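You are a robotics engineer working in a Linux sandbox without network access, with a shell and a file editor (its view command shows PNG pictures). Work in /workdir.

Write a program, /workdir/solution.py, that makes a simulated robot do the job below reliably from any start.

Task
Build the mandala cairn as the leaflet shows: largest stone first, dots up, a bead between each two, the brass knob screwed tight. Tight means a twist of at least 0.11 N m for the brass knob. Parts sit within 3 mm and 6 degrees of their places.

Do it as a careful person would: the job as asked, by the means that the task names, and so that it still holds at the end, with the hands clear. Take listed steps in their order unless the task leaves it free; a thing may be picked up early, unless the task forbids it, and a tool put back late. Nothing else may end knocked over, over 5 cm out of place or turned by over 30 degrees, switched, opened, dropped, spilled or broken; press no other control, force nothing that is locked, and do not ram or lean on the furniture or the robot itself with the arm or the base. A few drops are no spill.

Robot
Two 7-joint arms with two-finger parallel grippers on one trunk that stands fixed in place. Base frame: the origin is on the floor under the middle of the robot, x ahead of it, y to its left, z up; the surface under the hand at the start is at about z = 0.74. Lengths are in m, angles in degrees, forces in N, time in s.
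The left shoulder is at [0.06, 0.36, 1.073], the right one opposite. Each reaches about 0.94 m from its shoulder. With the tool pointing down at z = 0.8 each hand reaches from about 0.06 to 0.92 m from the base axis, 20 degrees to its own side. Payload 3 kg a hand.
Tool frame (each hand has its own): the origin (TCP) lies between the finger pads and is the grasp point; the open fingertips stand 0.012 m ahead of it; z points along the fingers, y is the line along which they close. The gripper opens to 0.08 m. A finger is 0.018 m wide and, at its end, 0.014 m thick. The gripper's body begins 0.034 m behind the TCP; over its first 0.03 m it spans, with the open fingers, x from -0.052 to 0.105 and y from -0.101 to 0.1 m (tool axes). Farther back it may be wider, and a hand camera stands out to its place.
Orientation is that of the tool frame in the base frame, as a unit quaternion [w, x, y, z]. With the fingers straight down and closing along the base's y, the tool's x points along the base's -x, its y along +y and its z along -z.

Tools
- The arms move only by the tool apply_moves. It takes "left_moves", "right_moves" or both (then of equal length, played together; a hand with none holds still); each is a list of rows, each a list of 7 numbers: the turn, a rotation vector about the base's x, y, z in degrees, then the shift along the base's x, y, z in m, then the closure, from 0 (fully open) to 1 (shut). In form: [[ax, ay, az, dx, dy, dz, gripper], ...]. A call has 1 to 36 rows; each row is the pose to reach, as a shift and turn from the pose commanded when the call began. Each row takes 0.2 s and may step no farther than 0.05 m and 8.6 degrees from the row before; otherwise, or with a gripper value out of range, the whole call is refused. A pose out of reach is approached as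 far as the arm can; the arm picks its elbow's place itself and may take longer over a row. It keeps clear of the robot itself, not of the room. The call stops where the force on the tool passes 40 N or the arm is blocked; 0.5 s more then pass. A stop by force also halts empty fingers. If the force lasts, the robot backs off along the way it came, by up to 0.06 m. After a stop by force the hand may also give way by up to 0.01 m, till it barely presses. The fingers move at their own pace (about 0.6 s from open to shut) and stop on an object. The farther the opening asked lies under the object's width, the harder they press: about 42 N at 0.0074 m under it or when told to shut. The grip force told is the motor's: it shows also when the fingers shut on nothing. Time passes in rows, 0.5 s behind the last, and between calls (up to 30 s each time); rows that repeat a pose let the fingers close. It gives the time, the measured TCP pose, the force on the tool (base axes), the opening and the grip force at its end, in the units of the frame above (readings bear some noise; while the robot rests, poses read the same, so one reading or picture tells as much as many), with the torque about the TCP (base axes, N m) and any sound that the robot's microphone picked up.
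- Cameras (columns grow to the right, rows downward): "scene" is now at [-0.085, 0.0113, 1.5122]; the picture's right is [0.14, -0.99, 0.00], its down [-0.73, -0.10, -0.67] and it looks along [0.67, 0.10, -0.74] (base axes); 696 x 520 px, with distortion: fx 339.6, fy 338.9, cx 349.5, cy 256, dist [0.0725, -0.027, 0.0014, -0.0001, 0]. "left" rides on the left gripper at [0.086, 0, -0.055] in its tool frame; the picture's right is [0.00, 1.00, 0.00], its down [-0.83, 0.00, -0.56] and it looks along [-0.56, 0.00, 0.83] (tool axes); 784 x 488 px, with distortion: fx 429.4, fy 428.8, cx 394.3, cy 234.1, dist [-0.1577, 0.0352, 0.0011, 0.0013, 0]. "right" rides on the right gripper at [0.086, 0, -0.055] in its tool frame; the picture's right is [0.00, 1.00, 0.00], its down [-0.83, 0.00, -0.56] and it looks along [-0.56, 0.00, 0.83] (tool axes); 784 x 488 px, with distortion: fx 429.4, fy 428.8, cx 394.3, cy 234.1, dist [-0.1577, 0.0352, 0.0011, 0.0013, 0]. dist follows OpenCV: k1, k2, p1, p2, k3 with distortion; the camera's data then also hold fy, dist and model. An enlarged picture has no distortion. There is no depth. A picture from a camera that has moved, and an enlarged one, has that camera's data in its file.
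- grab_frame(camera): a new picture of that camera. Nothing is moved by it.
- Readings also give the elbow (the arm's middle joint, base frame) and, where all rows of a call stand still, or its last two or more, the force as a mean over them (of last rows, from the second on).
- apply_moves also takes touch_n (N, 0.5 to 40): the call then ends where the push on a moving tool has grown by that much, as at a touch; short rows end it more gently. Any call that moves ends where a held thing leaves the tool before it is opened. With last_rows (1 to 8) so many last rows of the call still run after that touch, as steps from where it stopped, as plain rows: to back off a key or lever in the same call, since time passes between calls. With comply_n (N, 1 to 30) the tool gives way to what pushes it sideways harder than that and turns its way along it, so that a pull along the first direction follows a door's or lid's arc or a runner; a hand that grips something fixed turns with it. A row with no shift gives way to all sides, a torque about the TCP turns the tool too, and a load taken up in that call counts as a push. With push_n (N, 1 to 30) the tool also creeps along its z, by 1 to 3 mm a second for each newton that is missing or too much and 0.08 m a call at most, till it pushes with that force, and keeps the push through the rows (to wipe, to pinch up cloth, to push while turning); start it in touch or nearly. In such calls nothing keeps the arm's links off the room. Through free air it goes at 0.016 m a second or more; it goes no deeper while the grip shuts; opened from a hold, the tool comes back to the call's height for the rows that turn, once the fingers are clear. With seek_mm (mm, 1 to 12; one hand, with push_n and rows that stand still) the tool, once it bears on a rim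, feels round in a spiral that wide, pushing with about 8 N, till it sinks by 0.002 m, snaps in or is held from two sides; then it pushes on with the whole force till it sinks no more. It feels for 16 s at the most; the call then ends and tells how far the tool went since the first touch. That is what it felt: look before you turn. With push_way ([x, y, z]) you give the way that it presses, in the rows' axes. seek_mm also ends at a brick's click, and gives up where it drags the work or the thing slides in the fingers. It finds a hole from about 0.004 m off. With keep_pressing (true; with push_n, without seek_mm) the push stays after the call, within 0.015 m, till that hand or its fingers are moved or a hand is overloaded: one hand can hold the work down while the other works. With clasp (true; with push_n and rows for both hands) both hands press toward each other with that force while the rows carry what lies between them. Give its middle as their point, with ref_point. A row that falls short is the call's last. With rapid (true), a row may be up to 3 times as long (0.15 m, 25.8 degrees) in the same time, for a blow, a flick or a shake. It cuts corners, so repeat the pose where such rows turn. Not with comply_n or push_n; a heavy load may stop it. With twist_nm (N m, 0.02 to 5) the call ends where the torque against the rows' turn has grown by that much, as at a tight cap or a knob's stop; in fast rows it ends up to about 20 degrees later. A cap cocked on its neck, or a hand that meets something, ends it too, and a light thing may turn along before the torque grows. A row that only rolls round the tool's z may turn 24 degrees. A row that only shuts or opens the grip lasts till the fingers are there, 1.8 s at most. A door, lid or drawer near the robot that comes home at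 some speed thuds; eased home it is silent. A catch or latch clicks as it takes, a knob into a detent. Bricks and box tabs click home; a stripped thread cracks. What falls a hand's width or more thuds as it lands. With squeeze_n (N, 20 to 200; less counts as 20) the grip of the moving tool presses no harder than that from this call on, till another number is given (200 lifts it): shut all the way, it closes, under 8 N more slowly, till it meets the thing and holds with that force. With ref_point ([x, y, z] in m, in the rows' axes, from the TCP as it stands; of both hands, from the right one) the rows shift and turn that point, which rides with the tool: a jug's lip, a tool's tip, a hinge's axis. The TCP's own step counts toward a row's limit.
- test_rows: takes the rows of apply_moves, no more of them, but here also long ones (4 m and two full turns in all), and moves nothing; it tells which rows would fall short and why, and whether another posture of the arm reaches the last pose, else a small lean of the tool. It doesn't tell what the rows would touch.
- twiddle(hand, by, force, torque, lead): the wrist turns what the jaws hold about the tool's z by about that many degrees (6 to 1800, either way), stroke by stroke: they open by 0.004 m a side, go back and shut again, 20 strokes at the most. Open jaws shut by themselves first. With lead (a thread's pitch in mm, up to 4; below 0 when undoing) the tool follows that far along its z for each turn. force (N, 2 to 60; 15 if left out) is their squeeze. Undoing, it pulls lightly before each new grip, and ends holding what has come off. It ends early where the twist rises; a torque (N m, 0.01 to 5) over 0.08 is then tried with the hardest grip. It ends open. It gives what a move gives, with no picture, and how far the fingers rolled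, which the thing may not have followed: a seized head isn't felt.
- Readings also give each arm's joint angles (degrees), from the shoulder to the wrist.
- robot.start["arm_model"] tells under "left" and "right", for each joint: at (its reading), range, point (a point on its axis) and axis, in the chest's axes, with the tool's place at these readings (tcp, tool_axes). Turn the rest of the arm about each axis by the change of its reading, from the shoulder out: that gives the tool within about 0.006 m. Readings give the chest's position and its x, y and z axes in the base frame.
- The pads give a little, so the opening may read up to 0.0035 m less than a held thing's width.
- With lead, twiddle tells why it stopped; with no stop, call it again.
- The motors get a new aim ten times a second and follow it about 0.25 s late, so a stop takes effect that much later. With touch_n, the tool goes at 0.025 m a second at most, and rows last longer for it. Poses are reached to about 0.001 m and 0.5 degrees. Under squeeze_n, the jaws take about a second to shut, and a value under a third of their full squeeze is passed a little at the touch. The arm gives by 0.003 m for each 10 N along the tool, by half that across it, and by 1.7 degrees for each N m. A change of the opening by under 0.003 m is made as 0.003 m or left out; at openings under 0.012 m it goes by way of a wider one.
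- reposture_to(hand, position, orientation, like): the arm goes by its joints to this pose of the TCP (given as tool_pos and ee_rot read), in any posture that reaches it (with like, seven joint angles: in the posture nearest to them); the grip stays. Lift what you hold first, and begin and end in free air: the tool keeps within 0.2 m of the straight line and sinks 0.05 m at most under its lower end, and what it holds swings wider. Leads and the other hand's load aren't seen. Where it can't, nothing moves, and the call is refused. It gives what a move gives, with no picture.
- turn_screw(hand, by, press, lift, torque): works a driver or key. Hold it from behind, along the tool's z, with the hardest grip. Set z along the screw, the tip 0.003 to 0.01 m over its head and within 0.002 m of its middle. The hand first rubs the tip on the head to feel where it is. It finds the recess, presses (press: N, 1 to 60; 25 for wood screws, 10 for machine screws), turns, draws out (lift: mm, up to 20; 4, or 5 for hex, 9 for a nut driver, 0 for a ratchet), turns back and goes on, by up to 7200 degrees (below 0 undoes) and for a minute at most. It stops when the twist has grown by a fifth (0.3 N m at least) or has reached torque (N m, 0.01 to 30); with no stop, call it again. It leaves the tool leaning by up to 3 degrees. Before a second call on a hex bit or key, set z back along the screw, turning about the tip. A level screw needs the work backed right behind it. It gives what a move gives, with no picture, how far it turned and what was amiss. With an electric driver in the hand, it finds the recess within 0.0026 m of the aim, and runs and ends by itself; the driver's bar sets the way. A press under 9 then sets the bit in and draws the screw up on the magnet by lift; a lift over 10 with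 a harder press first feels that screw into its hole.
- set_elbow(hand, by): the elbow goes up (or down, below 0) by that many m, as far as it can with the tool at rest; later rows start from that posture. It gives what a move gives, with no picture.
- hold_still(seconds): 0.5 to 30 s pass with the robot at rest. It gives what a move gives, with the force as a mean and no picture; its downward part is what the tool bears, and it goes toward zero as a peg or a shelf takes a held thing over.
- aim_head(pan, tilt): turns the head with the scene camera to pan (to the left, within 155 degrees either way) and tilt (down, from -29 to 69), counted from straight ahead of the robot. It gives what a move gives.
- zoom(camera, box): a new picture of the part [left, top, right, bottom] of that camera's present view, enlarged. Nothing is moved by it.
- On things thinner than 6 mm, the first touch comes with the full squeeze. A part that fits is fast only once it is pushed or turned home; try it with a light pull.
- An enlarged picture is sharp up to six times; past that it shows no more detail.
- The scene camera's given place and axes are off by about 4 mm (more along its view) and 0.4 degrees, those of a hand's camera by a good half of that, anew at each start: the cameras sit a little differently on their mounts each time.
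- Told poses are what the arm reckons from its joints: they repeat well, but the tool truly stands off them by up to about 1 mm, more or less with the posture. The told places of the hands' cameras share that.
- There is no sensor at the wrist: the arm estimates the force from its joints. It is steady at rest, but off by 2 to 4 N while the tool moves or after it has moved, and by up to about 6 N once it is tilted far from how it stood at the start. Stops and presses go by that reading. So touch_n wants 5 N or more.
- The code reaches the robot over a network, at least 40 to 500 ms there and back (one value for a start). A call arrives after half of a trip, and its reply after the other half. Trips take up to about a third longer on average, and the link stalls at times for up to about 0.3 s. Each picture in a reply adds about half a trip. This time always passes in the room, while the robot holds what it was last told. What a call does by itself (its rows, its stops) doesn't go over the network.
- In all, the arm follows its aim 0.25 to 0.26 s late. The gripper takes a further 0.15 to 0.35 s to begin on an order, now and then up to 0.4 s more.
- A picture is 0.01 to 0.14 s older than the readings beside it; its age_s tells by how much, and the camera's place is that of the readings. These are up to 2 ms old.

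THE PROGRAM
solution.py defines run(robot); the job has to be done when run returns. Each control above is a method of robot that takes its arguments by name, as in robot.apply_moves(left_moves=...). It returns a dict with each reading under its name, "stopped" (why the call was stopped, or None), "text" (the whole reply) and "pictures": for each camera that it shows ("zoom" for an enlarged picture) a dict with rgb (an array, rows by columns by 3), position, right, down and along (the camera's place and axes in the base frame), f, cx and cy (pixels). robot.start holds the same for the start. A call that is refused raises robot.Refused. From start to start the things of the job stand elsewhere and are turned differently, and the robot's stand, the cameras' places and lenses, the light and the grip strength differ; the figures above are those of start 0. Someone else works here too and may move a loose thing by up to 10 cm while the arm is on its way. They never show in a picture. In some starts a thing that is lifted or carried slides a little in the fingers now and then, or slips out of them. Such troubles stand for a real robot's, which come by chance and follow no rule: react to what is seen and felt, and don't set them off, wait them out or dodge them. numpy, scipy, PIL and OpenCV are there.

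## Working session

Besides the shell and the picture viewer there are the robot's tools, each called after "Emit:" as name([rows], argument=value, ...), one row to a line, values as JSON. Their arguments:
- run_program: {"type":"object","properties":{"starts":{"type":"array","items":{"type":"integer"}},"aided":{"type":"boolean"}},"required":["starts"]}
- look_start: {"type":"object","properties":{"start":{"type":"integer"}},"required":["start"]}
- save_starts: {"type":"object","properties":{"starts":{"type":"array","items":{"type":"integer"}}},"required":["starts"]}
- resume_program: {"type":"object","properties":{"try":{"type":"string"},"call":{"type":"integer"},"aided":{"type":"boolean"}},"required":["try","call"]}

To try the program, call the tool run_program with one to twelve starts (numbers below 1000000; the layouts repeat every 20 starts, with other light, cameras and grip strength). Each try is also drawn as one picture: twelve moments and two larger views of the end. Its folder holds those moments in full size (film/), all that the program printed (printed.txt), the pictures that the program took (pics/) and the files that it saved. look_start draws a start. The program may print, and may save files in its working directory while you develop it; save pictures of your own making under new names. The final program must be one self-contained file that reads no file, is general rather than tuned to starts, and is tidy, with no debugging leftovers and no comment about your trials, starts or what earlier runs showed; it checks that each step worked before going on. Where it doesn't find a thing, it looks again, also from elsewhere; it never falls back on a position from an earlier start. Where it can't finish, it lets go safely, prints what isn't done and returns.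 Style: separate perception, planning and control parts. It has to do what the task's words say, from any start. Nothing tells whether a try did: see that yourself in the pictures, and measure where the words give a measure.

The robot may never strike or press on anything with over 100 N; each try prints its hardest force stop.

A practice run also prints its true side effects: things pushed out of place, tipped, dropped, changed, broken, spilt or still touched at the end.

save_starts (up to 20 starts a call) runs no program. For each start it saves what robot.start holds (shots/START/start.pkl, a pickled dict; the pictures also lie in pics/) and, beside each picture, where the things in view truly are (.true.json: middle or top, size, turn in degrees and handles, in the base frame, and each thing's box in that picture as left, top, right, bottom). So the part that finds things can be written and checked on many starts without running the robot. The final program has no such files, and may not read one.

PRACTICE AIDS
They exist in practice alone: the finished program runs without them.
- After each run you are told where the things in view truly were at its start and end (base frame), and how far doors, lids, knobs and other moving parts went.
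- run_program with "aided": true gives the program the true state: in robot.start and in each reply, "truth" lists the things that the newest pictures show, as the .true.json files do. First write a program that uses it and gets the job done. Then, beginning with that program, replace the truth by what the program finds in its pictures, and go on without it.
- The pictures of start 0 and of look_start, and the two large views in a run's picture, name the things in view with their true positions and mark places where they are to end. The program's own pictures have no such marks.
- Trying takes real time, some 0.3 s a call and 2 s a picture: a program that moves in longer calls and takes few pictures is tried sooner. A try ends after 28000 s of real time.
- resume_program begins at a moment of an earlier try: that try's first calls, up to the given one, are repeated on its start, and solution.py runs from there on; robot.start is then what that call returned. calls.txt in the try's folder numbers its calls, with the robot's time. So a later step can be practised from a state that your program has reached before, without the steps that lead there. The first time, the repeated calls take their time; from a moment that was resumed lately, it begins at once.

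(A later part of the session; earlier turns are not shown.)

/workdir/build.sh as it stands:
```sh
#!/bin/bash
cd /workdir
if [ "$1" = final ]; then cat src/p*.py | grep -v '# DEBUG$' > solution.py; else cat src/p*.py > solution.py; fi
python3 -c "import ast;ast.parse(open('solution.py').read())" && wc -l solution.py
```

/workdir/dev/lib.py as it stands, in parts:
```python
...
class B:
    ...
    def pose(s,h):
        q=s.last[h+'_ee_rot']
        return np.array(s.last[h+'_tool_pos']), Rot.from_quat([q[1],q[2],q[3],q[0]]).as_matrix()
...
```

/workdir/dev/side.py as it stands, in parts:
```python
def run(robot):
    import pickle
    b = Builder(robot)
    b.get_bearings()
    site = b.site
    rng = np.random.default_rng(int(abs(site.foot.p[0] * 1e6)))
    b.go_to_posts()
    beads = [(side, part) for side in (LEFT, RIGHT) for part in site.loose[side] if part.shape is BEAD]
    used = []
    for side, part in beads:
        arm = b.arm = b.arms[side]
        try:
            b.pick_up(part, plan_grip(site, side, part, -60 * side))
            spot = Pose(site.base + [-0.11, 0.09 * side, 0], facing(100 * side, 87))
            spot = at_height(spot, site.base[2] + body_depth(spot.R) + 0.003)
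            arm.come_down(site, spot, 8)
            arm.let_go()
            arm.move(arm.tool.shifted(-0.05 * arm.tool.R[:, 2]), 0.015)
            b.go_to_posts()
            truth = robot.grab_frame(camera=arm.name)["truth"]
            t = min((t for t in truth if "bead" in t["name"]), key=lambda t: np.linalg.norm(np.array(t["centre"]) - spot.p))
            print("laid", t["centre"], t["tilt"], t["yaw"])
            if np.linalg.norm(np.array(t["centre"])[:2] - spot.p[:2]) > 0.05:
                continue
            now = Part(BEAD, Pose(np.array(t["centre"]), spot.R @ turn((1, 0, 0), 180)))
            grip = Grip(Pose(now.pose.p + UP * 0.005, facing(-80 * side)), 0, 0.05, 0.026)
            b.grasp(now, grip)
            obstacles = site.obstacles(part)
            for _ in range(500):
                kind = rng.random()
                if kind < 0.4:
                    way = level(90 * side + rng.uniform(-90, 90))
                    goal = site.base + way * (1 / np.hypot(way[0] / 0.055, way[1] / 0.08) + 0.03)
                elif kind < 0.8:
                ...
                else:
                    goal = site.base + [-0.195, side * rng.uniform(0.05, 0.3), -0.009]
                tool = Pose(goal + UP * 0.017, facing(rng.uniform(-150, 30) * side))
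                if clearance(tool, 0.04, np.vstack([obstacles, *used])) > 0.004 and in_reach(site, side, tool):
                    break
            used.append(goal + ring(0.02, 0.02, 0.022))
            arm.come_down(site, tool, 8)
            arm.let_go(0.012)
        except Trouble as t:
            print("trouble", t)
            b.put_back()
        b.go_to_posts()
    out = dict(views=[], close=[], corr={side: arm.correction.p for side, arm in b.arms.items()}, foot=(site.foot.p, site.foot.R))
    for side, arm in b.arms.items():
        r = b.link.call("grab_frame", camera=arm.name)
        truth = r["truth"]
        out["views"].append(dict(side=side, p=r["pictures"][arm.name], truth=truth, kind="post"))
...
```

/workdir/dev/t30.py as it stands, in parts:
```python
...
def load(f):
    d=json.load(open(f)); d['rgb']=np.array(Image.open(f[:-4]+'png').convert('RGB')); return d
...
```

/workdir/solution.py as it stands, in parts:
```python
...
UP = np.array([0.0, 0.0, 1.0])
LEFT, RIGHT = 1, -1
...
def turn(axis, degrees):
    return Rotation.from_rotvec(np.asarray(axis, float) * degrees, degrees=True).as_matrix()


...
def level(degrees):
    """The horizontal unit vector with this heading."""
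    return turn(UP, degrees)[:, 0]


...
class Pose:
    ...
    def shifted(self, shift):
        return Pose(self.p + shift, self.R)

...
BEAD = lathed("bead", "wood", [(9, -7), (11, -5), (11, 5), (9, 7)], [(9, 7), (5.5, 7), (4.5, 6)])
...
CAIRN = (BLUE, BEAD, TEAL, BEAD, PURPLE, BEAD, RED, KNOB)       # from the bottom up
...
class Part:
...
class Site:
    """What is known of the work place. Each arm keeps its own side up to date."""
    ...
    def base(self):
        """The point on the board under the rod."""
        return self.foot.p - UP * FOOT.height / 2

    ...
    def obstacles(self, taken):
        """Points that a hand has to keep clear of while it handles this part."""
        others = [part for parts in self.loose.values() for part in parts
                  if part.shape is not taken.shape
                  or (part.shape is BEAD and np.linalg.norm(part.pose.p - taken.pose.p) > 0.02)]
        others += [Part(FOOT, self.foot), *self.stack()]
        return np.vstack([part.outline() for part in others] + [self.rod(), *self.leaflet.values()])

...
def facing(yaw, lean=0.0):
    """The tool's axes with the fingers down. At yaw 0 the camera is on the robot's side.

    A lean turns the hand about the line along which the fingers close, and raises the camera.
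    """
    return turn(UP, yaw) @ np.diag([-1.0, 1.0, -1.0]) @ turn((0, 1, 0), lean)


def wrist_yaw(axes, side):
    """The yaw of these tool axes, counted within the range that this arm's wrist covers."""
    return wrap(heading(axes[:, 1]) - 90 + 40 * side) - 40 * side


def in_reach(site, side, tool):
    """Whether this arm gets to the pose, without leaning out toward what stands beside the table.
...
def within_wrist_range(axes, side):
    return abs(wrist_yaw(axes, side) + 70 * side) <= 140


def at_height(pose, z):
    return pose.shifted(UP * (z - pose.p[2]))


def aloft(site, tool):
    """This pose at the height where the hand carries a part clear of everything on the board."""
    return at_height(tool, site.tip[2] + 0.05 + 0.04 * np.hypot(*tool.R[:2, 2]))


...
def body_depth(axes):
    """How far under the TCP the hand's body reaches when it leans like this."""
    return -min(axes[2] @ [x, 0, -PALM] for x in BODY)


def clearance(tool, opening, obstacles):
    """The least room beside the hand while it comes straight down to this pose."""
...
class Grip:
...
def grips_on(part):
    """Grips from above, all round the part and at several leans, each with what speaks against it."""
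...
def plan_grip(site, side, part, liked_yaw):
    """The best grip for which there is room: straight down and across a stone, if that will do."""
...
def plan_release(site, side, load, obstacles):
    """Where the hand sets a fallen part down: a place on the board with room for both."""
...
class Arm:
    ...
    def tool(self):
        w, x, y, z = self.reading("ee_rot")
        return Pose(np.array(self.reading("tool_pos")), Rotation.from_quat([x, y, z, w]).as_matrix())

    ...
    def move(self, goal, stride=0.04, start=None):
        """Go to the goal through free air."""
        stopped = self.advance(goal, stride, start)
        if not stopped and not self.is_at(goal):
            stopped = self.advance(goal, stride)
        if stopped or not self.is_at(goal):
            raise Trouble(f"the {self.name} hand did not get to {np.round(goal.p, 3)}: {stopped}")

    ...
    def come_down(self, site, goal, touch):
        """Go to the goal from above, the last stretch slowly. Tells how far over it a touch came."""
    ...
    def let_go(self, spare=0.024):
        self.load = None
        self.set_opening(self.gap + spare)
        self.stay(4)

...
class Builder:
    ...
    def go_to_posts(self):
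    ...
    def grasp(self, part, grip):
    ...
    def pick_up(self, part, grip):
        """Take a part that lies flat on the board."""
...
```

Emit:
run_program(starts=[101,104,106,108,111,115], aided=true)

```text
start 101: the program ran to its end; ended at 210 s after 111 calls; force stops 0; side effects: none; picture: runs/038_start101/film.png
truly, at the start (base frame, m): drilled blue stone middle [0.553, 0.199, 0.759], turned -15.0 degrees; wooden bead middle [0.641, 0.184, 0.756], turned -80.0 degrees; drilled teal stone middle [0.643, -0.271, 0.758], turned 10.0 degrees; wooden bead middle [0.641, -0.166, 0.756], turned -141.0 degrees; drilled purple stone middle [0.627, 0.286, 0.758], turned 80.0 degrees; wooden bead middle [0.543, 0.289, 0.756], turned -90.0 degrees; drilled red stone middle [0.553, -0.181, 0.757], turned -10.0 degrees; brass knob middle [0.543, -0.271, 0.762], turned -90.0 degrees; cairn foot middle [0.613, 0.009, 0.827], turned -90.0 degrees; cairn work board middle [0.593, 0.009, 0.744], turned -90.0 degrees; cairn leaflet middle [0.874, -0.027, 0.873], turned -87.0 degrees
truly, at the end (base frame, m): 
laid [0.5, 0.117, 0.756] 180 -45.0
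laid [0.5, 0.115, 0.756] 180 -67.0
laid [0.5, -0.097, 0.756] 180 -80.0

start 104: the program ran to its end; ended at 204 s after 111 calls; force stops 0; side effects: none; picture: runs/038_start104/film.png
truly, at the start (base frame, m): drilled blue stone middle [0.603, 0.199, 0.759], turned -15.0 degrees; wooden bead middle [0.703, 0.199, 0.756], turned -90.0 degrees; drilled teal stone middle [0.693, -0.271, 0.758], turned 10.0 degrees; wooden bead middle [0.703, -0.181, 0.756], turned -90.0 degrees; drilled purple stone middle [0.689, 0.298, 0.758], turned -5.0 degrees; wooden bead middle [0.593, 0.289, 0.756], turned -90.0 degrees; drilled red stone middle [0.603, -0.181, 0.757], turned -10.0 degrees; brass knob middle [0.593, -0.271, 0.762], turned -90.0 degrees; cairn foot middle [0.663, 0.009, 0.827], turned -90.0 degrees; cairn work board middle [0.643, 0.009, 0.744], turned -90.0 degrees
truly, at the end (base frame, m): 
laid [0.551, 0.11, 0.756] 180 -54.0
laid [0.553, 0.109, 0.756] 180 -44.0
laid [0.55, -0.099, 0.756] 180 -128.0

start 106: the program ran to its end; ended at 252 s after 122 calls; force stops 0; side effects: none; picture: runs/038_start106/film.png
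truly, at the start (base frame, m): drilled blue stone middle [0.639, 0.142, 0.759], turned 18.0 degrees; wooden bead middle [0.753, 0.149, 0.756], turned -90.0 degrees; drilled teal stone middle [0.743, -0.321, 0.758], turned 10.0 degrees; wooden bead middle [0.753, -0.231, 0.756], turned -90.0 degrees; drilled purple stone middle [0.743, 0.239, 0.758], turned 5.0 degrees; wooden bead middle [0.643, 0.239, 0.756], turned -90.0 degrees; drilled red stone middle [0.666, -0.219, 0.757], turned 121.0 degrees; brass knob middle [0.643, -0.321, 0.762], turned -90.0 degrees; cairn foot middle [0.713, -0.041, 0.827], turned -90.0 degrees; cairn work board middle [0.693, -0.041, 0.744], turned -90.0 degrees
truly, at the end (base frame, m): drilled blue stone middle [0.639, 0.143, 0.759], turned 17.0 degrees; wooden bead middle [0.519, 0.072, 0.747], turned 98.0 degrees; drilled teal stone middle [0.743, -0.321, 0.758], turned 10.0 degrees; wooden bead middle [0.805, -0.163, 0.756], turned -135.0 degrees; drilled purple stone middle [0.743, 0.239, 0.758], turned 5.0 degrees; wooden bead middle [0.694, 0.306, 0.756], turned 51.0 degrees; drilled red stone middle [0.666, -0.219, 0.757], turned 121.0 degrees; brass knob middle [0.643, -0.321, 0.762], turned -90.0 degrees; cairn foot middle [0.713, -0.041, 0.827], turned -90.0 degrees; cairn work board middle [0.693, -0.041, 0.744], turned -90.0 degrees
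laid [0.594, 0.095, 0.756] 0 67.0
laid [0.595, 0.091, 0.756] 0 70.0
laid [0.598, -0.152, 0.756] 180 -129.0
bead [0.519 0.072 0.747] 0 98.0
bead [0.694 0.306 0.756] 0 51.0
bead [ 0.805 -0.163  0.756] 180 -135.0

start 108: the program ran to its end; ended at 159 s after 94 calls; force stops 0; side effects: none; picture: runs/038_start108/film.png
truly, at the start (base frame, m): drilled blue stone middle [0.553, 0.099, 0.759], turned -15.0 degrees; wooden bead middle [0.653, 0.099, 0.756], turned -90.0 degrees; drilled teal stone middle [0.625, -0.367, 0.758], turned 89.0 degrees; wooden bead middle [0.653, -0.281, 0.756], turned -90.0 degrees; drilled purple stone middle [0.643, 0.189, 0.758], turned 5.0 degrees; wooden bead middle [0.536, 0.183, 0.756], turned -2.0 degrees; drilled red stone middle [0.553, -0.281, 0.757], turned -10.0 degrees; brass knob middle [0.543, -0.371, 0.762], turned -90.0 degrees; cairn leaflet middle [0.881, -0.038, 0.873], turned -95.0 degrees; cairn foot middle [0.613, -0.091, 0.827], turned -90.0 degrees; cairn work board middle [0.593, -0.091, 0.744], turned -90.0 degrees
truly, at the end (base frame, m): drilled blue stone middle [0.553, 0.099, 0.759], turned -15.0 degrees; wooden bead middle [0.68, 0.131, 0.756], turned -46.0 degrees; drilled teal stone middle [0.625, -0.367, 0.758], turned 89.0 degrees; wooden bead middle [0.51, -0.123, 0.756], turned -154.0 degrees; drilled purple stone middle [0.643, 0.189, 0.758], turned 5.0 degrees; wooden bead middle [0.526, -0.1, 0.756], turned 166.0 degrees; drilled red stone middle [0.553, -0.281, 0.757], turned -10.0 degrees; brass knob middle [0.543, -0.371, 0.762], turned -90.0 degrees; cairn foot middle [0.613, -0.091, 0.827], turned -90.0 degrees; cairn work board middle [0.593, -0.091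, 0.744], turned -90.0 degrees
trouble the bead slipped out of the fingers
laid [0.498, 0.014, 0.756] 180 -44.0
trouble the bead slipped out of the fingers
bead [0.68  0.131 0.756] 180 -46.0
bead [ 0.51  -0.123  0.756] 180 -154.0
bead [ 0.526 -0.1    0.756] 0 166.0

start 111: the program ran to its end; ended at 250 s after 122 calls; force stops 0; side effects: none; picture: runs/038_start111/film.png
truly, at the start (base frame, m): drilled blue stone middle [0.553, 0.199, 0.759], turned -15.0 degrees; wooden bead middle [0.653, 0.199, 0.756], turned -90.0 degrees; drilled teal stone middle [0.643, -0.271, 0.758], turned 10.0 degrees; wooden bead middle [0.643, -0.189, 0.756], turned -126.0 degrees; drilled purple stone middle [0.643, 0.289, 0.758], turned 5.0 degrees; wooden bead middle [0.543, 0.289, 0.756], turned -90.0 degrees; drilled red stone middle [0.572, -0.195, 0.757], turned 168.0 degrees; brass knob middle [0.554, -0.266, 0.762], turned 115.0 degrees; cairn foot middle [0.613, 0.009, 0.827], turned -90.0 degrees; cairn work board middle [0.593, 0.009, 0.744], turned -90.0 degrees; cairn leaflet middle [0.901, -0.03, 0.873], turned -84.0 degrees
truly, at the end (base frame, m): drilled blue stone middle [0.553, 0.199, 0.759], turned -15.0 degrees; wooden bead middle [0.416, 0.203, 0.747], turned -56.0 degrees; drilled teal stone middle [0.643, -0.271, 0.758], turned 10.0 degrees; wooden bead middle [0.61, -0.35, 0.756], turned -103.0 degrees; drilled purple stone middle [0.643, 0.289, 0.758], turned 5.0 degrees; wooden bead middle [0.539, 0.062, 0.756], turned 16.0 degrees; drilled red stone middle [0.572, -0.195, 0.757], turned 168.0 degrees; brass knob middle [0.554, -0.266, 0.762], turned 115.0 degrees; cairn foot middle [0.613, 0.009, 0.827], turned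 -90.0 degrees; cairn work board middle [0.593, 0.009, 0.744], turned -90.0 degrees
laid [0.501, 0.109, 0.756] 180 -49.0
laid [0.501, 0.114, 0.756] 180 -52.0
laid [0.5, -0.097, 0.756] 180 -86.0
bead [0.416 0.203 0.747] 180 -56.0
bead [0.539 0.062 0.756] 180 16.0
bead [ 0.61  -0.35   0.756] 180 -103.0

start 115: the program ran to its end; ended at 233 s after 123 calls; force stops 0; side effects: none; picture: runs/038_start115/film.png
truly, at the start (base frame, m): drilled blue stone middle [0.653, 0.099, 0.759], turned -15.0 degrees; wooden bead middle [0.739, 0.091, 0.756], turned 140.0 degrees; drilled teal stone middle [0.743, -0.371, 0.758], turned 10.0 degrees; wooden bead middle [0.753, -0.281, 0.756], turned -90.0 degrees; drilled purple stone middle [0.743, 0.189, 0.758], turned 5.0 degrees; wooden bead middle [0.643, 0.189, 0.756], turned -90.0 degrees; drilled red stone middle [0.643, -0.287, 0.757], turned -82.0 degrees; brass knob middle [0.643, -0.371, 0.762], turned -90.0 degrees; cairn foot middle [0.713, -0.091, 0.827], turned -90.0 degrees; cairn work board middle [0.693, -0.091, 0.744], turned -90.0 degrees
truly, at the end (base frame, m): drilled blue stone middle [0.653, 0.099, 0.759], turned -15.0 degrees; wooden bead middle [0.816, 0.178, 0.756], turned 37.0 degrees; drilled teal stone middle [0.743, -0.371, 0.758], turned 10.0 degrees; wooden bead middle [0.519, -0.334, 0.747], turned 146.0 degrees; drilled purple stone middle [0.743, 0.189, 0.758], turned 5.0 degrees; wooden bead middle [0.517, 0.08, 0.747], turned 30.0 degrees; drilled red stone middle [0.643, -0.287, 0.757], turned -82.0 degrees; brass knob middle [0.643, -0.371, 0.762], turned -90.0 degrees; cairn foot middle [0.713, -0.091, 0.827], turned -90.0 degrees; cairn work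 board middle [0.693, -0.091, 0.744], turned -90.0 degrees
laid [0.602, 0.01, 0.756] 180 -52.0
laid [0.597, 0.016, 0.756] 180 92.0
laid [0.601, -0.189, 0.756] 180 -138.0
bead [0.816 0.178 0.756] 180 37.0
bead [0.517 0.08  0.747] 180 30.0
bead [ 0.519 -0.334  0.747] 180 146.0
```

View /workdir/runs/038_start101/film.png

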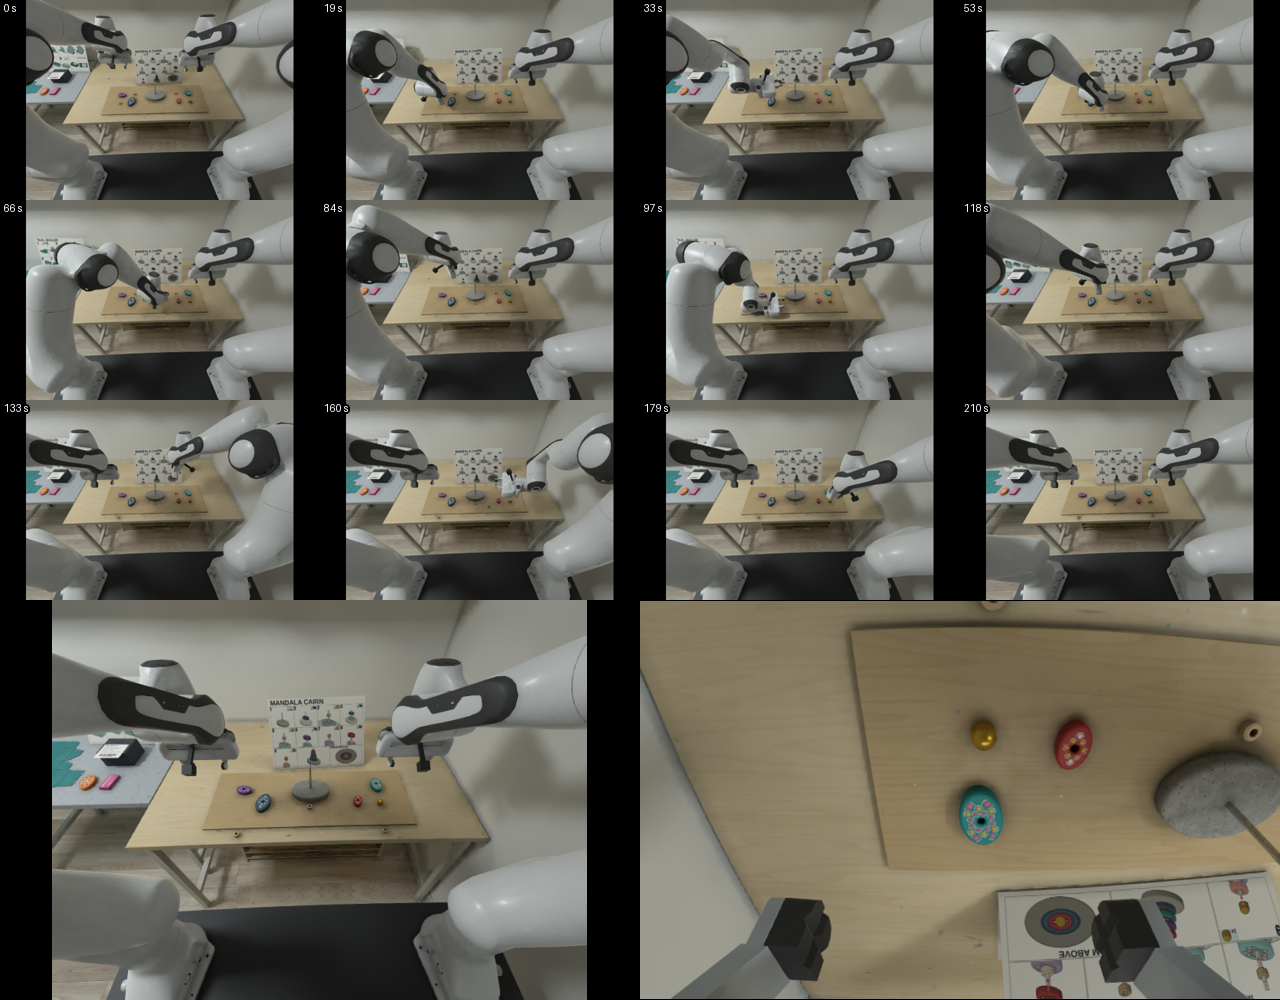

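```bash
cd /workdir; tail -22 runs/038_start101/debug.txt | cut -c1-200; python3 - <<'EOF'
import pickle
d=pickle.load(open('/workdir/runs/038_start101/side.pkl','rb'))
for v in d['views']: print(v['side'],v['kind'],len(v['truth']),v['p']['position'],v['p']['rgb'].mean())
EOF
```

```text
 146.2 ELBOW OUT left apply_moves 0.046 [32.0, -18.8, -24.7, 145.0, -9.5, 52.7, 14.4] [0.4833, 0.3088, 1.0201]
 150.2 ELBOW OUT left apply_moves 0.046 [32.0, -18.8, -24.7, 145.0, -9.5, 52.7, 14.4] [0.4833, 0.3089, 1.0202]
 152.1 ELBOW OUT left apply_moves 0.046 [32.0, -18.8, -24.7, 145.0, -9.5, 52.7, 14.4] [0.4834, 0.3089, 1.0201]
 154.2 ELBOW OUT left apply_moves 0.046 [32.0, -18.8, -24.7, 145.0, -9.5, 52.7, 14.4] [0.4832, 0.3088, 1.0202]
 156.0 ELBOW OUT left apply_moves 0.046 [32.0, -18.8, -24.7, 145.0, -9.5, 52.7, 14.4] [0.4833, 0.3088, 1.0202]
 157.7 ELBOW OUT left apply_moves 0.046 [32.0, -18.8, -24.7, 145.0, -9.5, 52.7, 14.4] [0.4833, 0.3089, 1.0201]
 157.7 left joints [32.0, -18.8, -24.7, 145.0, -9.5, 52.7, 14.4] [0.0521, 0.4059, 1.3959]
 159.6 ELBOW OUT left apply_moves 0.046 [32.0, -18.8, -24.7, 145.0, -9.5, 52.7, 14.4] [0.4833, 0.3088, 1.0201]
 159.6 right joints [11.6, 4.1, -5.7, 147.4, 102.5, 80.3, 28.1] [0.1641, -0.347, 1.382]
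 164.2 ELBOW OUT left apply_moves 0.046 [32.0, -18.8, -24.7, 145.0, -9.5, 52.7, 14.4] [0.4834, 0.3089, 1.0201]
 168.8 ELBOW OUT left apply_moves 0.046 [31.9, -18.8, -24.7, 145.0, -9.5, 52.7, 14.4] [0.4833, 0.309, 1.0201]
 170.7 ELBOW OUT left apply_moves 0.046 [31.9, -18.8, -24.7, 145.0, -9.5, 52.7, 14.4] [0.4832, 0.3089, 1.0202]
 180.8 ELBOW OUT left apply_moves 0.046 [31.9, -18.8, -24.6, 145.0, -9.5, 52.7, 14.4] [0.4831, 0.3091, 1.0203]
 182.9 ELBOW OUT left apply_moves 0.046 [31.9, -18.8, -24.6, 145.0, -9.5, 52.7, 14.4] [0.4831, 0.3089, 1.0202]
 184.7 ELBOW OUT left apply_moves 0.046 [31.9, -18.8, -24.6, 145.0, -9.5, 52.7, 14.4] [0.4831, 0.3089, 1.0202]
 184.7 left joints [31.9, -18.8, -24.6, 145.0, -9.5, 52.7, 14.4] [0.0521, 0.406, 1.3959]
 186.6 right joints [20.3, -20.5, -5.8, 159.2, -3.1, 41.3, -14.2] [0.0312, -0.3801, 1.398]
 196.4 left joints [29.7, -2.6, -37.0, 124.3, -1.6, 58.0, -6.5] [0.129, 0.3778, 1.3921]
 199.9 left UNWOUND [-0.9, -17.6, 7.6, 145.6, 3.2, 51.7, 4.6] [0.0421, 0.3492, 1.3991] None
 199.9 right joints [13.5, -16.7, -4.2, 144.9, -1.2, 52.0, 10.2] [0.049, -0.369, 1.3989]
 208.0 left joints [-0.8, -17.5, 7.6, 145.6, 3.2, 51.6, 4.6] [0.0429, 0.3491, 1.3991]
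 208.0 right joints [7.1, -2.6, -12.6, 124.8, -0.7, 57.7, -5.1] [0.1279, -0.37, 1.3922]
1 post 0 [0.398  0.3082 1.075 ] 144.91849803445967
1 lookout 0 [0.5383 0.2941 1.1033] 136.9187088769934
1 lookout 0 [0.3072 0.109  1.1039] 138.14128802135608
1 lookout 0 [0.4971 0.429  1.1044] 148.5007632151221
-1 post 0 [ 0.3971 -0.2909  1.0746] 116.87383775231405
-1 lookout 0 [ 0.5372 -0.2761  1.1048] 128.91643404287944
-1 lookout 0 [ 0.3065 -0.0912  1.1043] 111.72404720084755
-1 lookout 0 [ 0.4969 -0.4113  1.1051] 123.20912965596075
```

```bash
cd /workdir && python3 - <<'EOF'
s=open('dev/side.py').read()
a=s.index("            b.pick_up(part, plan_grip"); b=s.index("            b.go_to_posts()\n            truth")
s=s[:a]+'''            options = []
            for way in range(0, 360, 30):
                fake = Part(BEAD, Pose(part.pose.p, turn(level(way), 90)))
                grip = plan_grip(site, side, fake, 60 * side)
                if grip and grip.lean <= -40:
                    options.append((abs(wrist_yaw(grip.tool.R, side) - 0 * side), way, fake, grip))
            _, _, fake, grip = min(options)
            b.grasp(fake, grip)
            spot = plan_release(site, side, arm.load, np.vstack([site.obstacles(part), *used]))
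            spot = spot.shifted(UP * 0.004)
            arm.come_down(site, spot, 8)
            print("grip lean", grip.lean, "release", np.round(spot.p, 3), round(spot.tilt))
            arm.let_go()
            arm.move(arm.tool.shifted(-0.05 * arm.tool.R[:, 2]), 0.015)
'''+s[b:]
s=s.replace("""            t = min((t for t in truth if "bead" in t["name"]), key=lambda t: np.linalg.norm(np.array(t["centre"]) - spot.p))
""","""            t = min((t for t in truth if "bead" in t["name"]), key=lambda t: np.linalg.norm(np.array(t["centre"]) - spot.p), default=dict(centre=spot.p - UP * 0.008, tilt=None, yaw=None))
""")
s=s.replace("facing(-80 * side)), 0, 0.05, 0.026)","facing(-80 * side)), 0, 0.06, 0.028)")
s=s.replace("except Trouble as t:","except (Trouble, ValueError) as t:")
open('dev/side.py','w').write(s)
EOF
./build.sh && cat dev/side.py >> solution.py
```

```text
1551 solution.py
```

Emit:
run_program(starts=[106,111], aided=true)

```text
start 106: the program ran to its end; ended at 64 s after 41 calls; force stops 0; side effects: none; picture: runs/039_start106/film.png
truly, at the start (base frame, m): drilled blue stone middle [0.639, 0.142, 0.759], turned 18.0 degrees; wooden bead middle [0.753, 0.149, 0.756], turned -90.0 degrees; drilled teal stone middle [0.743, -0.321, 0.758], turned 10.0 degrees; wooden bead middle [0.753, -0.231, 0.756], turned -90.0 degrees; drilled purple stone middle [0.743, 0.239, 0.758], turned 5.0 degrees; wooden bead middle [0.643, 0.239, 0.756], turned -90.0 degrees; drilled red stone middle [0.666, -0.219, 0.757], turned 121.0 degrees; brass knob middle [0.643, -0.321, 0.762], turned -90.0 degrees; cairn foot middle [0.713, -0.041, 0.827], turned -90.0 degrees; cairn work board middle [0.693, -0.041, 0.744], turned -90.0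 degrees
truly, at the end (base frame, m): drilled blue stone middle [0.639, 0.142, 0.759], turned 18.0 degrees; wooden bead middle [0.753, 0.149, 0.756], turned -90.0 degrees; drilled teal stone middle [0.743, -0.321, 0.758], turned 10.0 degrees; wooden bead middle [0.753, -0.231, 0.756], turned -90.0 degrees; drilled purple stone middle [0.743, 0.239, 0.758], turned 5.0 degrees; wooden bead middle [0.643, 0.239, 0.756], turned -90.0 degrees; drilled red stone middle [0.666, -0.219, 0.757], turned 121.0 degrees; brass knob middle [0.643, -0.321, 0.762], turned -90.0 degrees; cairn foot middle [0.713, -0.041, 0.827], turned -90.0 degrees; cairn work board middle [0.693, -0.041, 0.744], turned -90.0 degrees
trouble min() iterable argument is empty
trouble min() iterable argument is empty
trouble min() iterable argument is empty
bead [0.753 0.149 0.756] 0 -90.0
bead [0.643 0.239 0.756] 0 -90.0
bead [ 0.753 -0.231  0.756] 0 -90.0

start 111: the program ran to its end; ended at 63 s after 41 calls; force stops 0; side effects: none; picture: runs/039_start111/film.png
truly, at the start (base frame, m): drilled blue stone middle [0.553, 0.199, 0.759], turned -15.0 degrees; wooden bead middle [0.653, 0.199, 0.756], turned -90.0 degrees; drilled teal stone middle [0.643, -0.271, 0.758], turned 10.0 degrees; wooden bead middle [0.643, -0.189, 0.756], turned -126.0 degrees; drilled purple stone middle [0.643, 0.289, 0.758], turned 5.0 degrees; wooden bead middle [0.543, 0.289, 0.756], turned -90.0 degrees; drilled red stone middle [0.572, -0.195, 0.757], turned 168.0 degrees; brass knob middle [0.554, -0.266, 0.762], turned 115.0 degrees; cairn foot middle [0.613, 0.009, 0.827], turned -90.0 degrees; cairn work board middle [0.593, 0.009, 0.744], turned -90.0 degrees; cairn leaflet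 middle [0.901, -0.03, 0.873], turned -84.0 degrees
truly, at the end (base frame, m): drilled blue stone middle [0.553, 0.199, 0.759], turned -15.0 degrees; wooden bead middle [0.653, 0.199, 0.756], turned -90.0 degrees; drilled teal stone middle [0.643, -0.271, 0.758], turned 10.0 degrees; wooden bead middle [0.643, -0.189, 0.756], turned -126.0 degrees; drilled purple stone middle [0.643, 0.289, 0.758], turned 5.0 degrees; wooden bead middle [0.543, 0.289, 0.756], turned -90.0 degrees; drilled red stone middle [0.572, -0.195, 0.757], turned 168.0 degrees; brass knob middle [0.554, -0.266, 0.762], turned 115.0 degrees; cairn foot middle [0.613, 0.009, 0.827], turned -90.0 degrees; cairn work board middle [0.593, 0.009, 0.744], turned -90.0 degrees
trouble min() iterable argument is empty
trouble min() iterable argument is empty
trouble min() iterable argument is empty
bead [0.653 0.199 0.756] 0 -90.0
bead [0.543 0.289 0.756] 0 -90.0
bead [ 0.643 -0.189  0.756] 0 -126.0
```

```bash
cd /workdir && python3 - <<'EOF'
s=open('dev/side.py').read()
a=s.index("            options = []"); b=s.index("            arm.come_down(site, spot, 8)")
s=s[:a]+'''            obstacles = np.vstack([site.obstacles(part), *used])
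            options = [g for _, g in grips_on(part) if g.lean == -50 and within_wrist_range(g.tool.R, side) and in_reach(site, side, g.tool)
                       and in_reach(site, side, aloft(site, g.tool)) and clearance(g.tool, g.opening, obstacles) > 0.004]
            grip = min(options, key=lambda g: abs(wrist_yaw(g.tool.R, side) + 70 * side))
            b.grasp(part, grip)
            axes = facing(100 * side, 40)
            spot = Pose(site.base + [-0.11, 0.1 * side, 0], axes)
            spot = at_height(spot, site.base[2] + max(0.0115 - (axes @ arm.load.pose.p)[2], body_depth(axes) + 0.002))
'''+s[b:]
open('dev/side.py','w').write(s)
EOF
./build.sh && cat dev/side.py >> solution.py
```

```text
1551 solution.py
```

Emit:
run_program(starts=[106,111], aided=true)

```text
start 106: the program ran to its end; ended at 62 s after 41 calls; force stops 0; side effects: none; picture: runs/040_start106/film.png
truly, at the start (base frame, m): drilled blue stone middle [0.639, 0.142, 0.759], turned 18.0 degrees; wooden bead middle [0.753, 0.149, 0.756], turned -90.0 degrees; drilled teal stone middle [0.743, -0.321, 0.758], turned 10.0 degrees; wooden bead middle [0.753, -0.231, 0.756], turned -90.0 degrees; drilled purple stone middle [0.743, 0.239, 0.758], turned 5.0 degrees; wooden bead middle [0.643, 0.239, 0.756], turned -90.0 degrees; drilled red stone middle [0.666, -0.219, 0.757], turned 121.0 degrees; brass knob middle [0.643, -0.321, 0.762], turned -90.0 degrees; cairn foot middle [0.713, -0.041, 0.827], turned -90.0 degrees; cairn work board middle [0.693, -0.041, 0.744], turned -90.0 degrees
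truly, at the end (base frame, m): drilled blue stone middle [0.639, 0.142, 0.759], turned 18.0 degrees; wooden bead middle [0.753, 0.149, 0.756], turned -90.0 degrees; drilled teal stone middle [0.743, -0.321, 0.758], turned 10.0 degrees; wooden bead middle [0.753, -0.231, 0.756], turned -90.0 degrees; drilled purple stone middle [0.743, 0.239, 0.758], turned 5.0 degrees; wooden bead middle [0.643, 0.239, 0.756], turned -90.0 degrees; drilled red stone middle [0.666, -0.219, 0.757], turned 121.0 degrees; brass knob middle [0.643, -0.321, 0.762], turned -90.0 degrees; cairn foot middle [0.713, -0.041, 0.827], turned -90.0 degrees; cairn work board middle [0.693, -0.041, 0.744], turned -90.0 degrees
trouble min() iterable argument is empty
trouble min() iterable argument is empty
trouble min() iterable argument is empty
bead [0.753 0.149 0.756] 0 -90.0
bead [0.643 0.239 0.756] 0 -90.0
bead [ 0.753 -0.231  0.756] 0 -90.0

start 111: the program ran to its end; ended at 62 s after 41 calls; force stops 0; side effects: none; picture: runs/040_start111/film.png
truly, at the start (base frame, m): drilled blue stone middle [0.553, 0.199, 0.759], turned -15.0 degrees; wooden bead middle [0.653, 0.199, 0.756], turned -90.0 degrees; drilled teal stone middle [0.643, -0.271, 0.758], turned 10.0 degrees; wooden bead middle [0.643, -0.189, 0.756], turned -126.0 degrees; drilled purple stone middle [0.643, 0.289, 0.758], turned 5.0 degrees; wooden bead middle [0.543, 0.289, 0.756], turned -90.0 degrees; drilled red stone middle [0.572, -0.195, 0.757], turned 168.0 degrees; brass knob middle [0.554, -0.266, 0.762], turned 115.0 degrees; cairn foot middle [0.613, 0.009, 0.827], turned -90.0 degrees; cairn work board middle [0.593, 0.009, 0.744], turned -90.0 degrees; cairn leaflet middle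 [0.901, -0.03, 0.873], turned -84.0 degrees
truly, at the end (base frame, m): drilled blue stone middle [0.553, 0.199, 0.759], turned -15.0 degrees; wooden bead middle [0.653, 0.199, 0.756], turned -90.0 degrees; drilled teal stone middle [0.643, -0.271, 0.758], turned 10.0 degrees; wooden bead middle [0.643, -0.189, 0.756], turned -126.0 degrees; drilled purple stone middle [0.643, 0.289, 0.758], turned 5.0 degrees; wooden bead middle [0.543, 0.289, 0.756], turned -90.0 degrees; drilled red stone middle [0.572, -0.195, 0.757], turned 168.0 degrees; brass knob middle [0.554, -0.266, 0.762], turned 115.0 degrees; cairn foot middle [0.613, 0.009, 0.827], turned -90.0 degrees; cairn work board middle [0.593, 0.009, 0.744], turned -90.0 degrees
trouble min() iterable argument is empty
trouble min() iterable argument is empty
trouble min() iterable argument is empty
bead [0.653 0.199 0.756] 0 -90.0
bead [0.543 0.289 0.756] 0 -90.0
bead [ 0.643 -0.189  0.756] 0 -126.0
```

```bash
cd /workdir && cat > dev/t32.py <<'EOF'
exec(open('/workdir/dev/tools.py').read())
site=Site(Pose(np.array([.613,.009,.763]),turn(UP,90)))
part=Part(BEAD,Pose(np.array([.543,.289,.756])))
side=LEFT
obs=site.obstacles(part)
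for c,g in grips_on(part):
    if g.lean==-50 and g.opening>0.04:
        print(round(wrist_yaw(g.tool.R,side)),within_wrist_range(g.tool.R,side),in_reach(site,side,g.tool),in_reach(site,side,aloft(site,g.tool)),round(clearance(g.tool,g.opening,obs),3),round(g.tool.p[2]-body_depth(g.tool.R)-site.base[2],4))
EOF
python3 dev/t32.py; sed -n 1,32p dev/side.py; cat runs/040_start111/printed.txt | head -3; grep -n "min(" runs/040_start111/solution.py | tail -5
```

```text
0 True False False 0.173 -0.0426
15 True False False 0.128 -0.0426
30 True True True 0.101 -0.0426
45 True True True 0.077 -0.0426
60 True True True 0.053 -0.0426
75 False True True 0.033 -0.0426
90 False True True 0.015 -0.0426
105 False True True -0.032 -0.0426
120 False True True 0.015 -0.0426
135 False True True 0.035 -0.0426
-210 True True True 0.054 -0.0426
-195 True True True 0.072 -0.0426
-180 True True True 0.098 -0.0426
-165 True True True 0.121 -0.0426
-150 True False False 0.173 -0.0426
-135 True False False 1.0 -0.0426
-120 True False False 1.0 -0.0426
-105 True False False 1.0 -0.0426
-90 True False False 1.0 -0.0426
-75 True False False 1.0 -0.0426
-60 True False False 1.0 -0.0426
-45 True False False 1.0 -0.0426
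-30 True False False 1.0 -0.0426
-15 True False False 0.214 -0.0426


def run(robot):
    import pickle
    b = Builder(robot)
    b.get_bearings()
    site = b.site
    rng = np.random.default_rng(int(abs(site.foot.p[0] * 1e6)))
    b.go_to_posts()
    beads = [(side, part) for side in (LEFT, RIGHT) for part in site.loose[side] if part.shape is BEAD]
    used = []
    for side, part in beads:
        arm = b.arm = b.arms[side]
        try:
            obstacles = np.vstack([site.obstacles(part), *used])
            options = [g for _, g in grips_on(part) if g.lean == -50 and within_wrist_range(g.tool.R, side) and in_reach(site, side, g.tool)
                       and in_reach(site, side, aloft(site, g.tool)) and clearance(g.tool, g.opening, obstacles) > 0.004]
            grip = min(options, key=lambda g: abs(wrist_yaw(g.tool.R, side) + 70 * side))
            b.grasp(part, grip)
            axes = facing(100 * side, 40)
            spot = Pose(site.base + [-0.11, 0.1 * side, 0], axes)
            spot = at_height(spot, site.base[2] + max(0.0115 - (axes @ arm.load.pose.p)[2], body_depth(axes) + 0.002))
            arm.come_down(site, spot, 8)
            print("grip lean", grip.lean, "release", np.round(spot.p, 3), round(spot.tilt))
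            arm.let_go()
            arm.move(arm.tool.shifted(-0.05 * arm.tool.R[:, 2]), 0.015)
            b.go_to_posts()
            truth = robot.grab_frame(camera=arm.name)["truth"]
            t = min((t for t in truth if "bead" in t["name"]), key=lambda t: np.linalg.norm(np.array(t["centre"]) - spot.p), default=dict(centre=spot.p - UP * 0.008, tilt=None, yaw=None))
            print("laid", t["centre"], t["tilt"], t["yaw"])
            if np.linalg.norm(np.array(t["centre"])[:2] - spot.p[:2]) > 0.05:
                continue
trouble min() iterable argument is empty
trouble min() iterable argument is empty
trouble min() iterable argument is empty
937:                                                  poses[min(step, len(poses) - 1)])
938:                                          for step in range(first + 1, min(first + 21, length + 1))]
1070:        low, high = np.maximum(pixels.min(0) - border, 0), np.minimum(pixels.max(0) + border, size)
1569:            grip = min(options, key=lambda g: abs(wrist_yaw(g.tool.R, side) + 70 * side))
1580:            t = min((t for t in truth if "bead" in t["name"]), key=lambda t: np.linalg.norm(np.array(t["centre"]) - spot.p), default=dict(centre=spot.p - UP * 0.008, tilt=None, yaw=None))
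```

```bash
cd /workdir && python3 - <<'EOF'
s=open('dev/side.py').read()
a=s.index("            options = [g"); b=s.index("            spot = Pose(site.base + [-0.11")
s=s[:a]+'''            options = [Grip(Pose(part.pose.p + UP * 0.0098 - facing(yaw, 45) @ [0, 0, 0.001], facing(yaw, 45)), 45, 0.046, 0.022) for yaw in range(0, 360, 15)]
            options = [g for g in options if within_wrist_range(g.tool.R, side) and in_reach(site, side, g.tool)
                       and in_reach(site, side, aloft(site, g.tool)) and clearance(g.tool, g.opening, obstacles) > 0.004]
            grip = min(options, key=lambda g: abs(wrist_yaw(g.tool.R, side) + 120 * side))
            b.grasp(part, grip)
            axes = facing(30 * side, -28)
'''+s[b:]
s=s.replace("site.base + [-0.11, 0.1 * side, 0]","site.base + [-0.11, 0.07 * side, 0]")
open('dev/side.py','w').write(s)
EOF
cat > dev/t32.py <<'EOF'
exec(open('/workdir/dev/tools.py').read())
for s in (6,11,15,3,12,17):
    t=json.load(open(f'/workdir/shots/{s}/pics/000_scene.true.json')); t=t if isinstance(t,list) else t['things']
    f=[x for x in t if x['name']=='cairn foot'][0]
    site=Site(Pose(np.array([*f['centre'][:2],.763]),turn(UP,90)))
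    for x in t:
        if 'cairn' in x['name']: continue
        sh=next(s for s in CAIRN if s.name.split()[0] in x['name']); site.loose[LEFT if x['centre'][1]>site.base[1] else RIGHT].append(Part(sh,Pose(np.array(x['centre']),turn(UP,x['yaw']))))
    for side in (LEFT,RIGHT):
        for part in site.loose[side]:
            if part.shape is not BEAD: continue
            obstacles=site.obstacles(part)
            options = [Grip(Pose(part.pose.p + UP * 0.0098 - facing(yaw, 45) @ [0, 0, 0.001], facing(yaw, 45)), 45, 0.046, 0.022) for yaw in range(0, 360, 15)]
            options = [g for g in options if within_wrist_range(g.tool.R, side) and in_reach(site, side, g.tool)
                       and in_reach(site, side, aloft(site, g.tool)) and clearance(g.tool, g.opening, obstacles) > 0.004]
            print(s,side,[round(wrist_yaw(g.tool.R,side)) for g in options])
EOF
python3 dev/t32.py; ./build.sh && cat dev/side.py >> solution.py
```

```text
6 1 []
6 1 []
6 -1 []
11 1 [0, -60, -30, -15]
11 1 []
11 -1 [0, 15, 30, 45, 60]
15 1 []
15 1 []
15 -1 []
3 1 [0]
3 1 []
3 -1 [60]
12 1 [0, -60, -30]
12 1 []
12 -1 [0, 15, 30, 60]
17 1 [0, -60, -30]
17 1 []
17 -1 [0, 15, 30, -15]
1551 solution.py
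```

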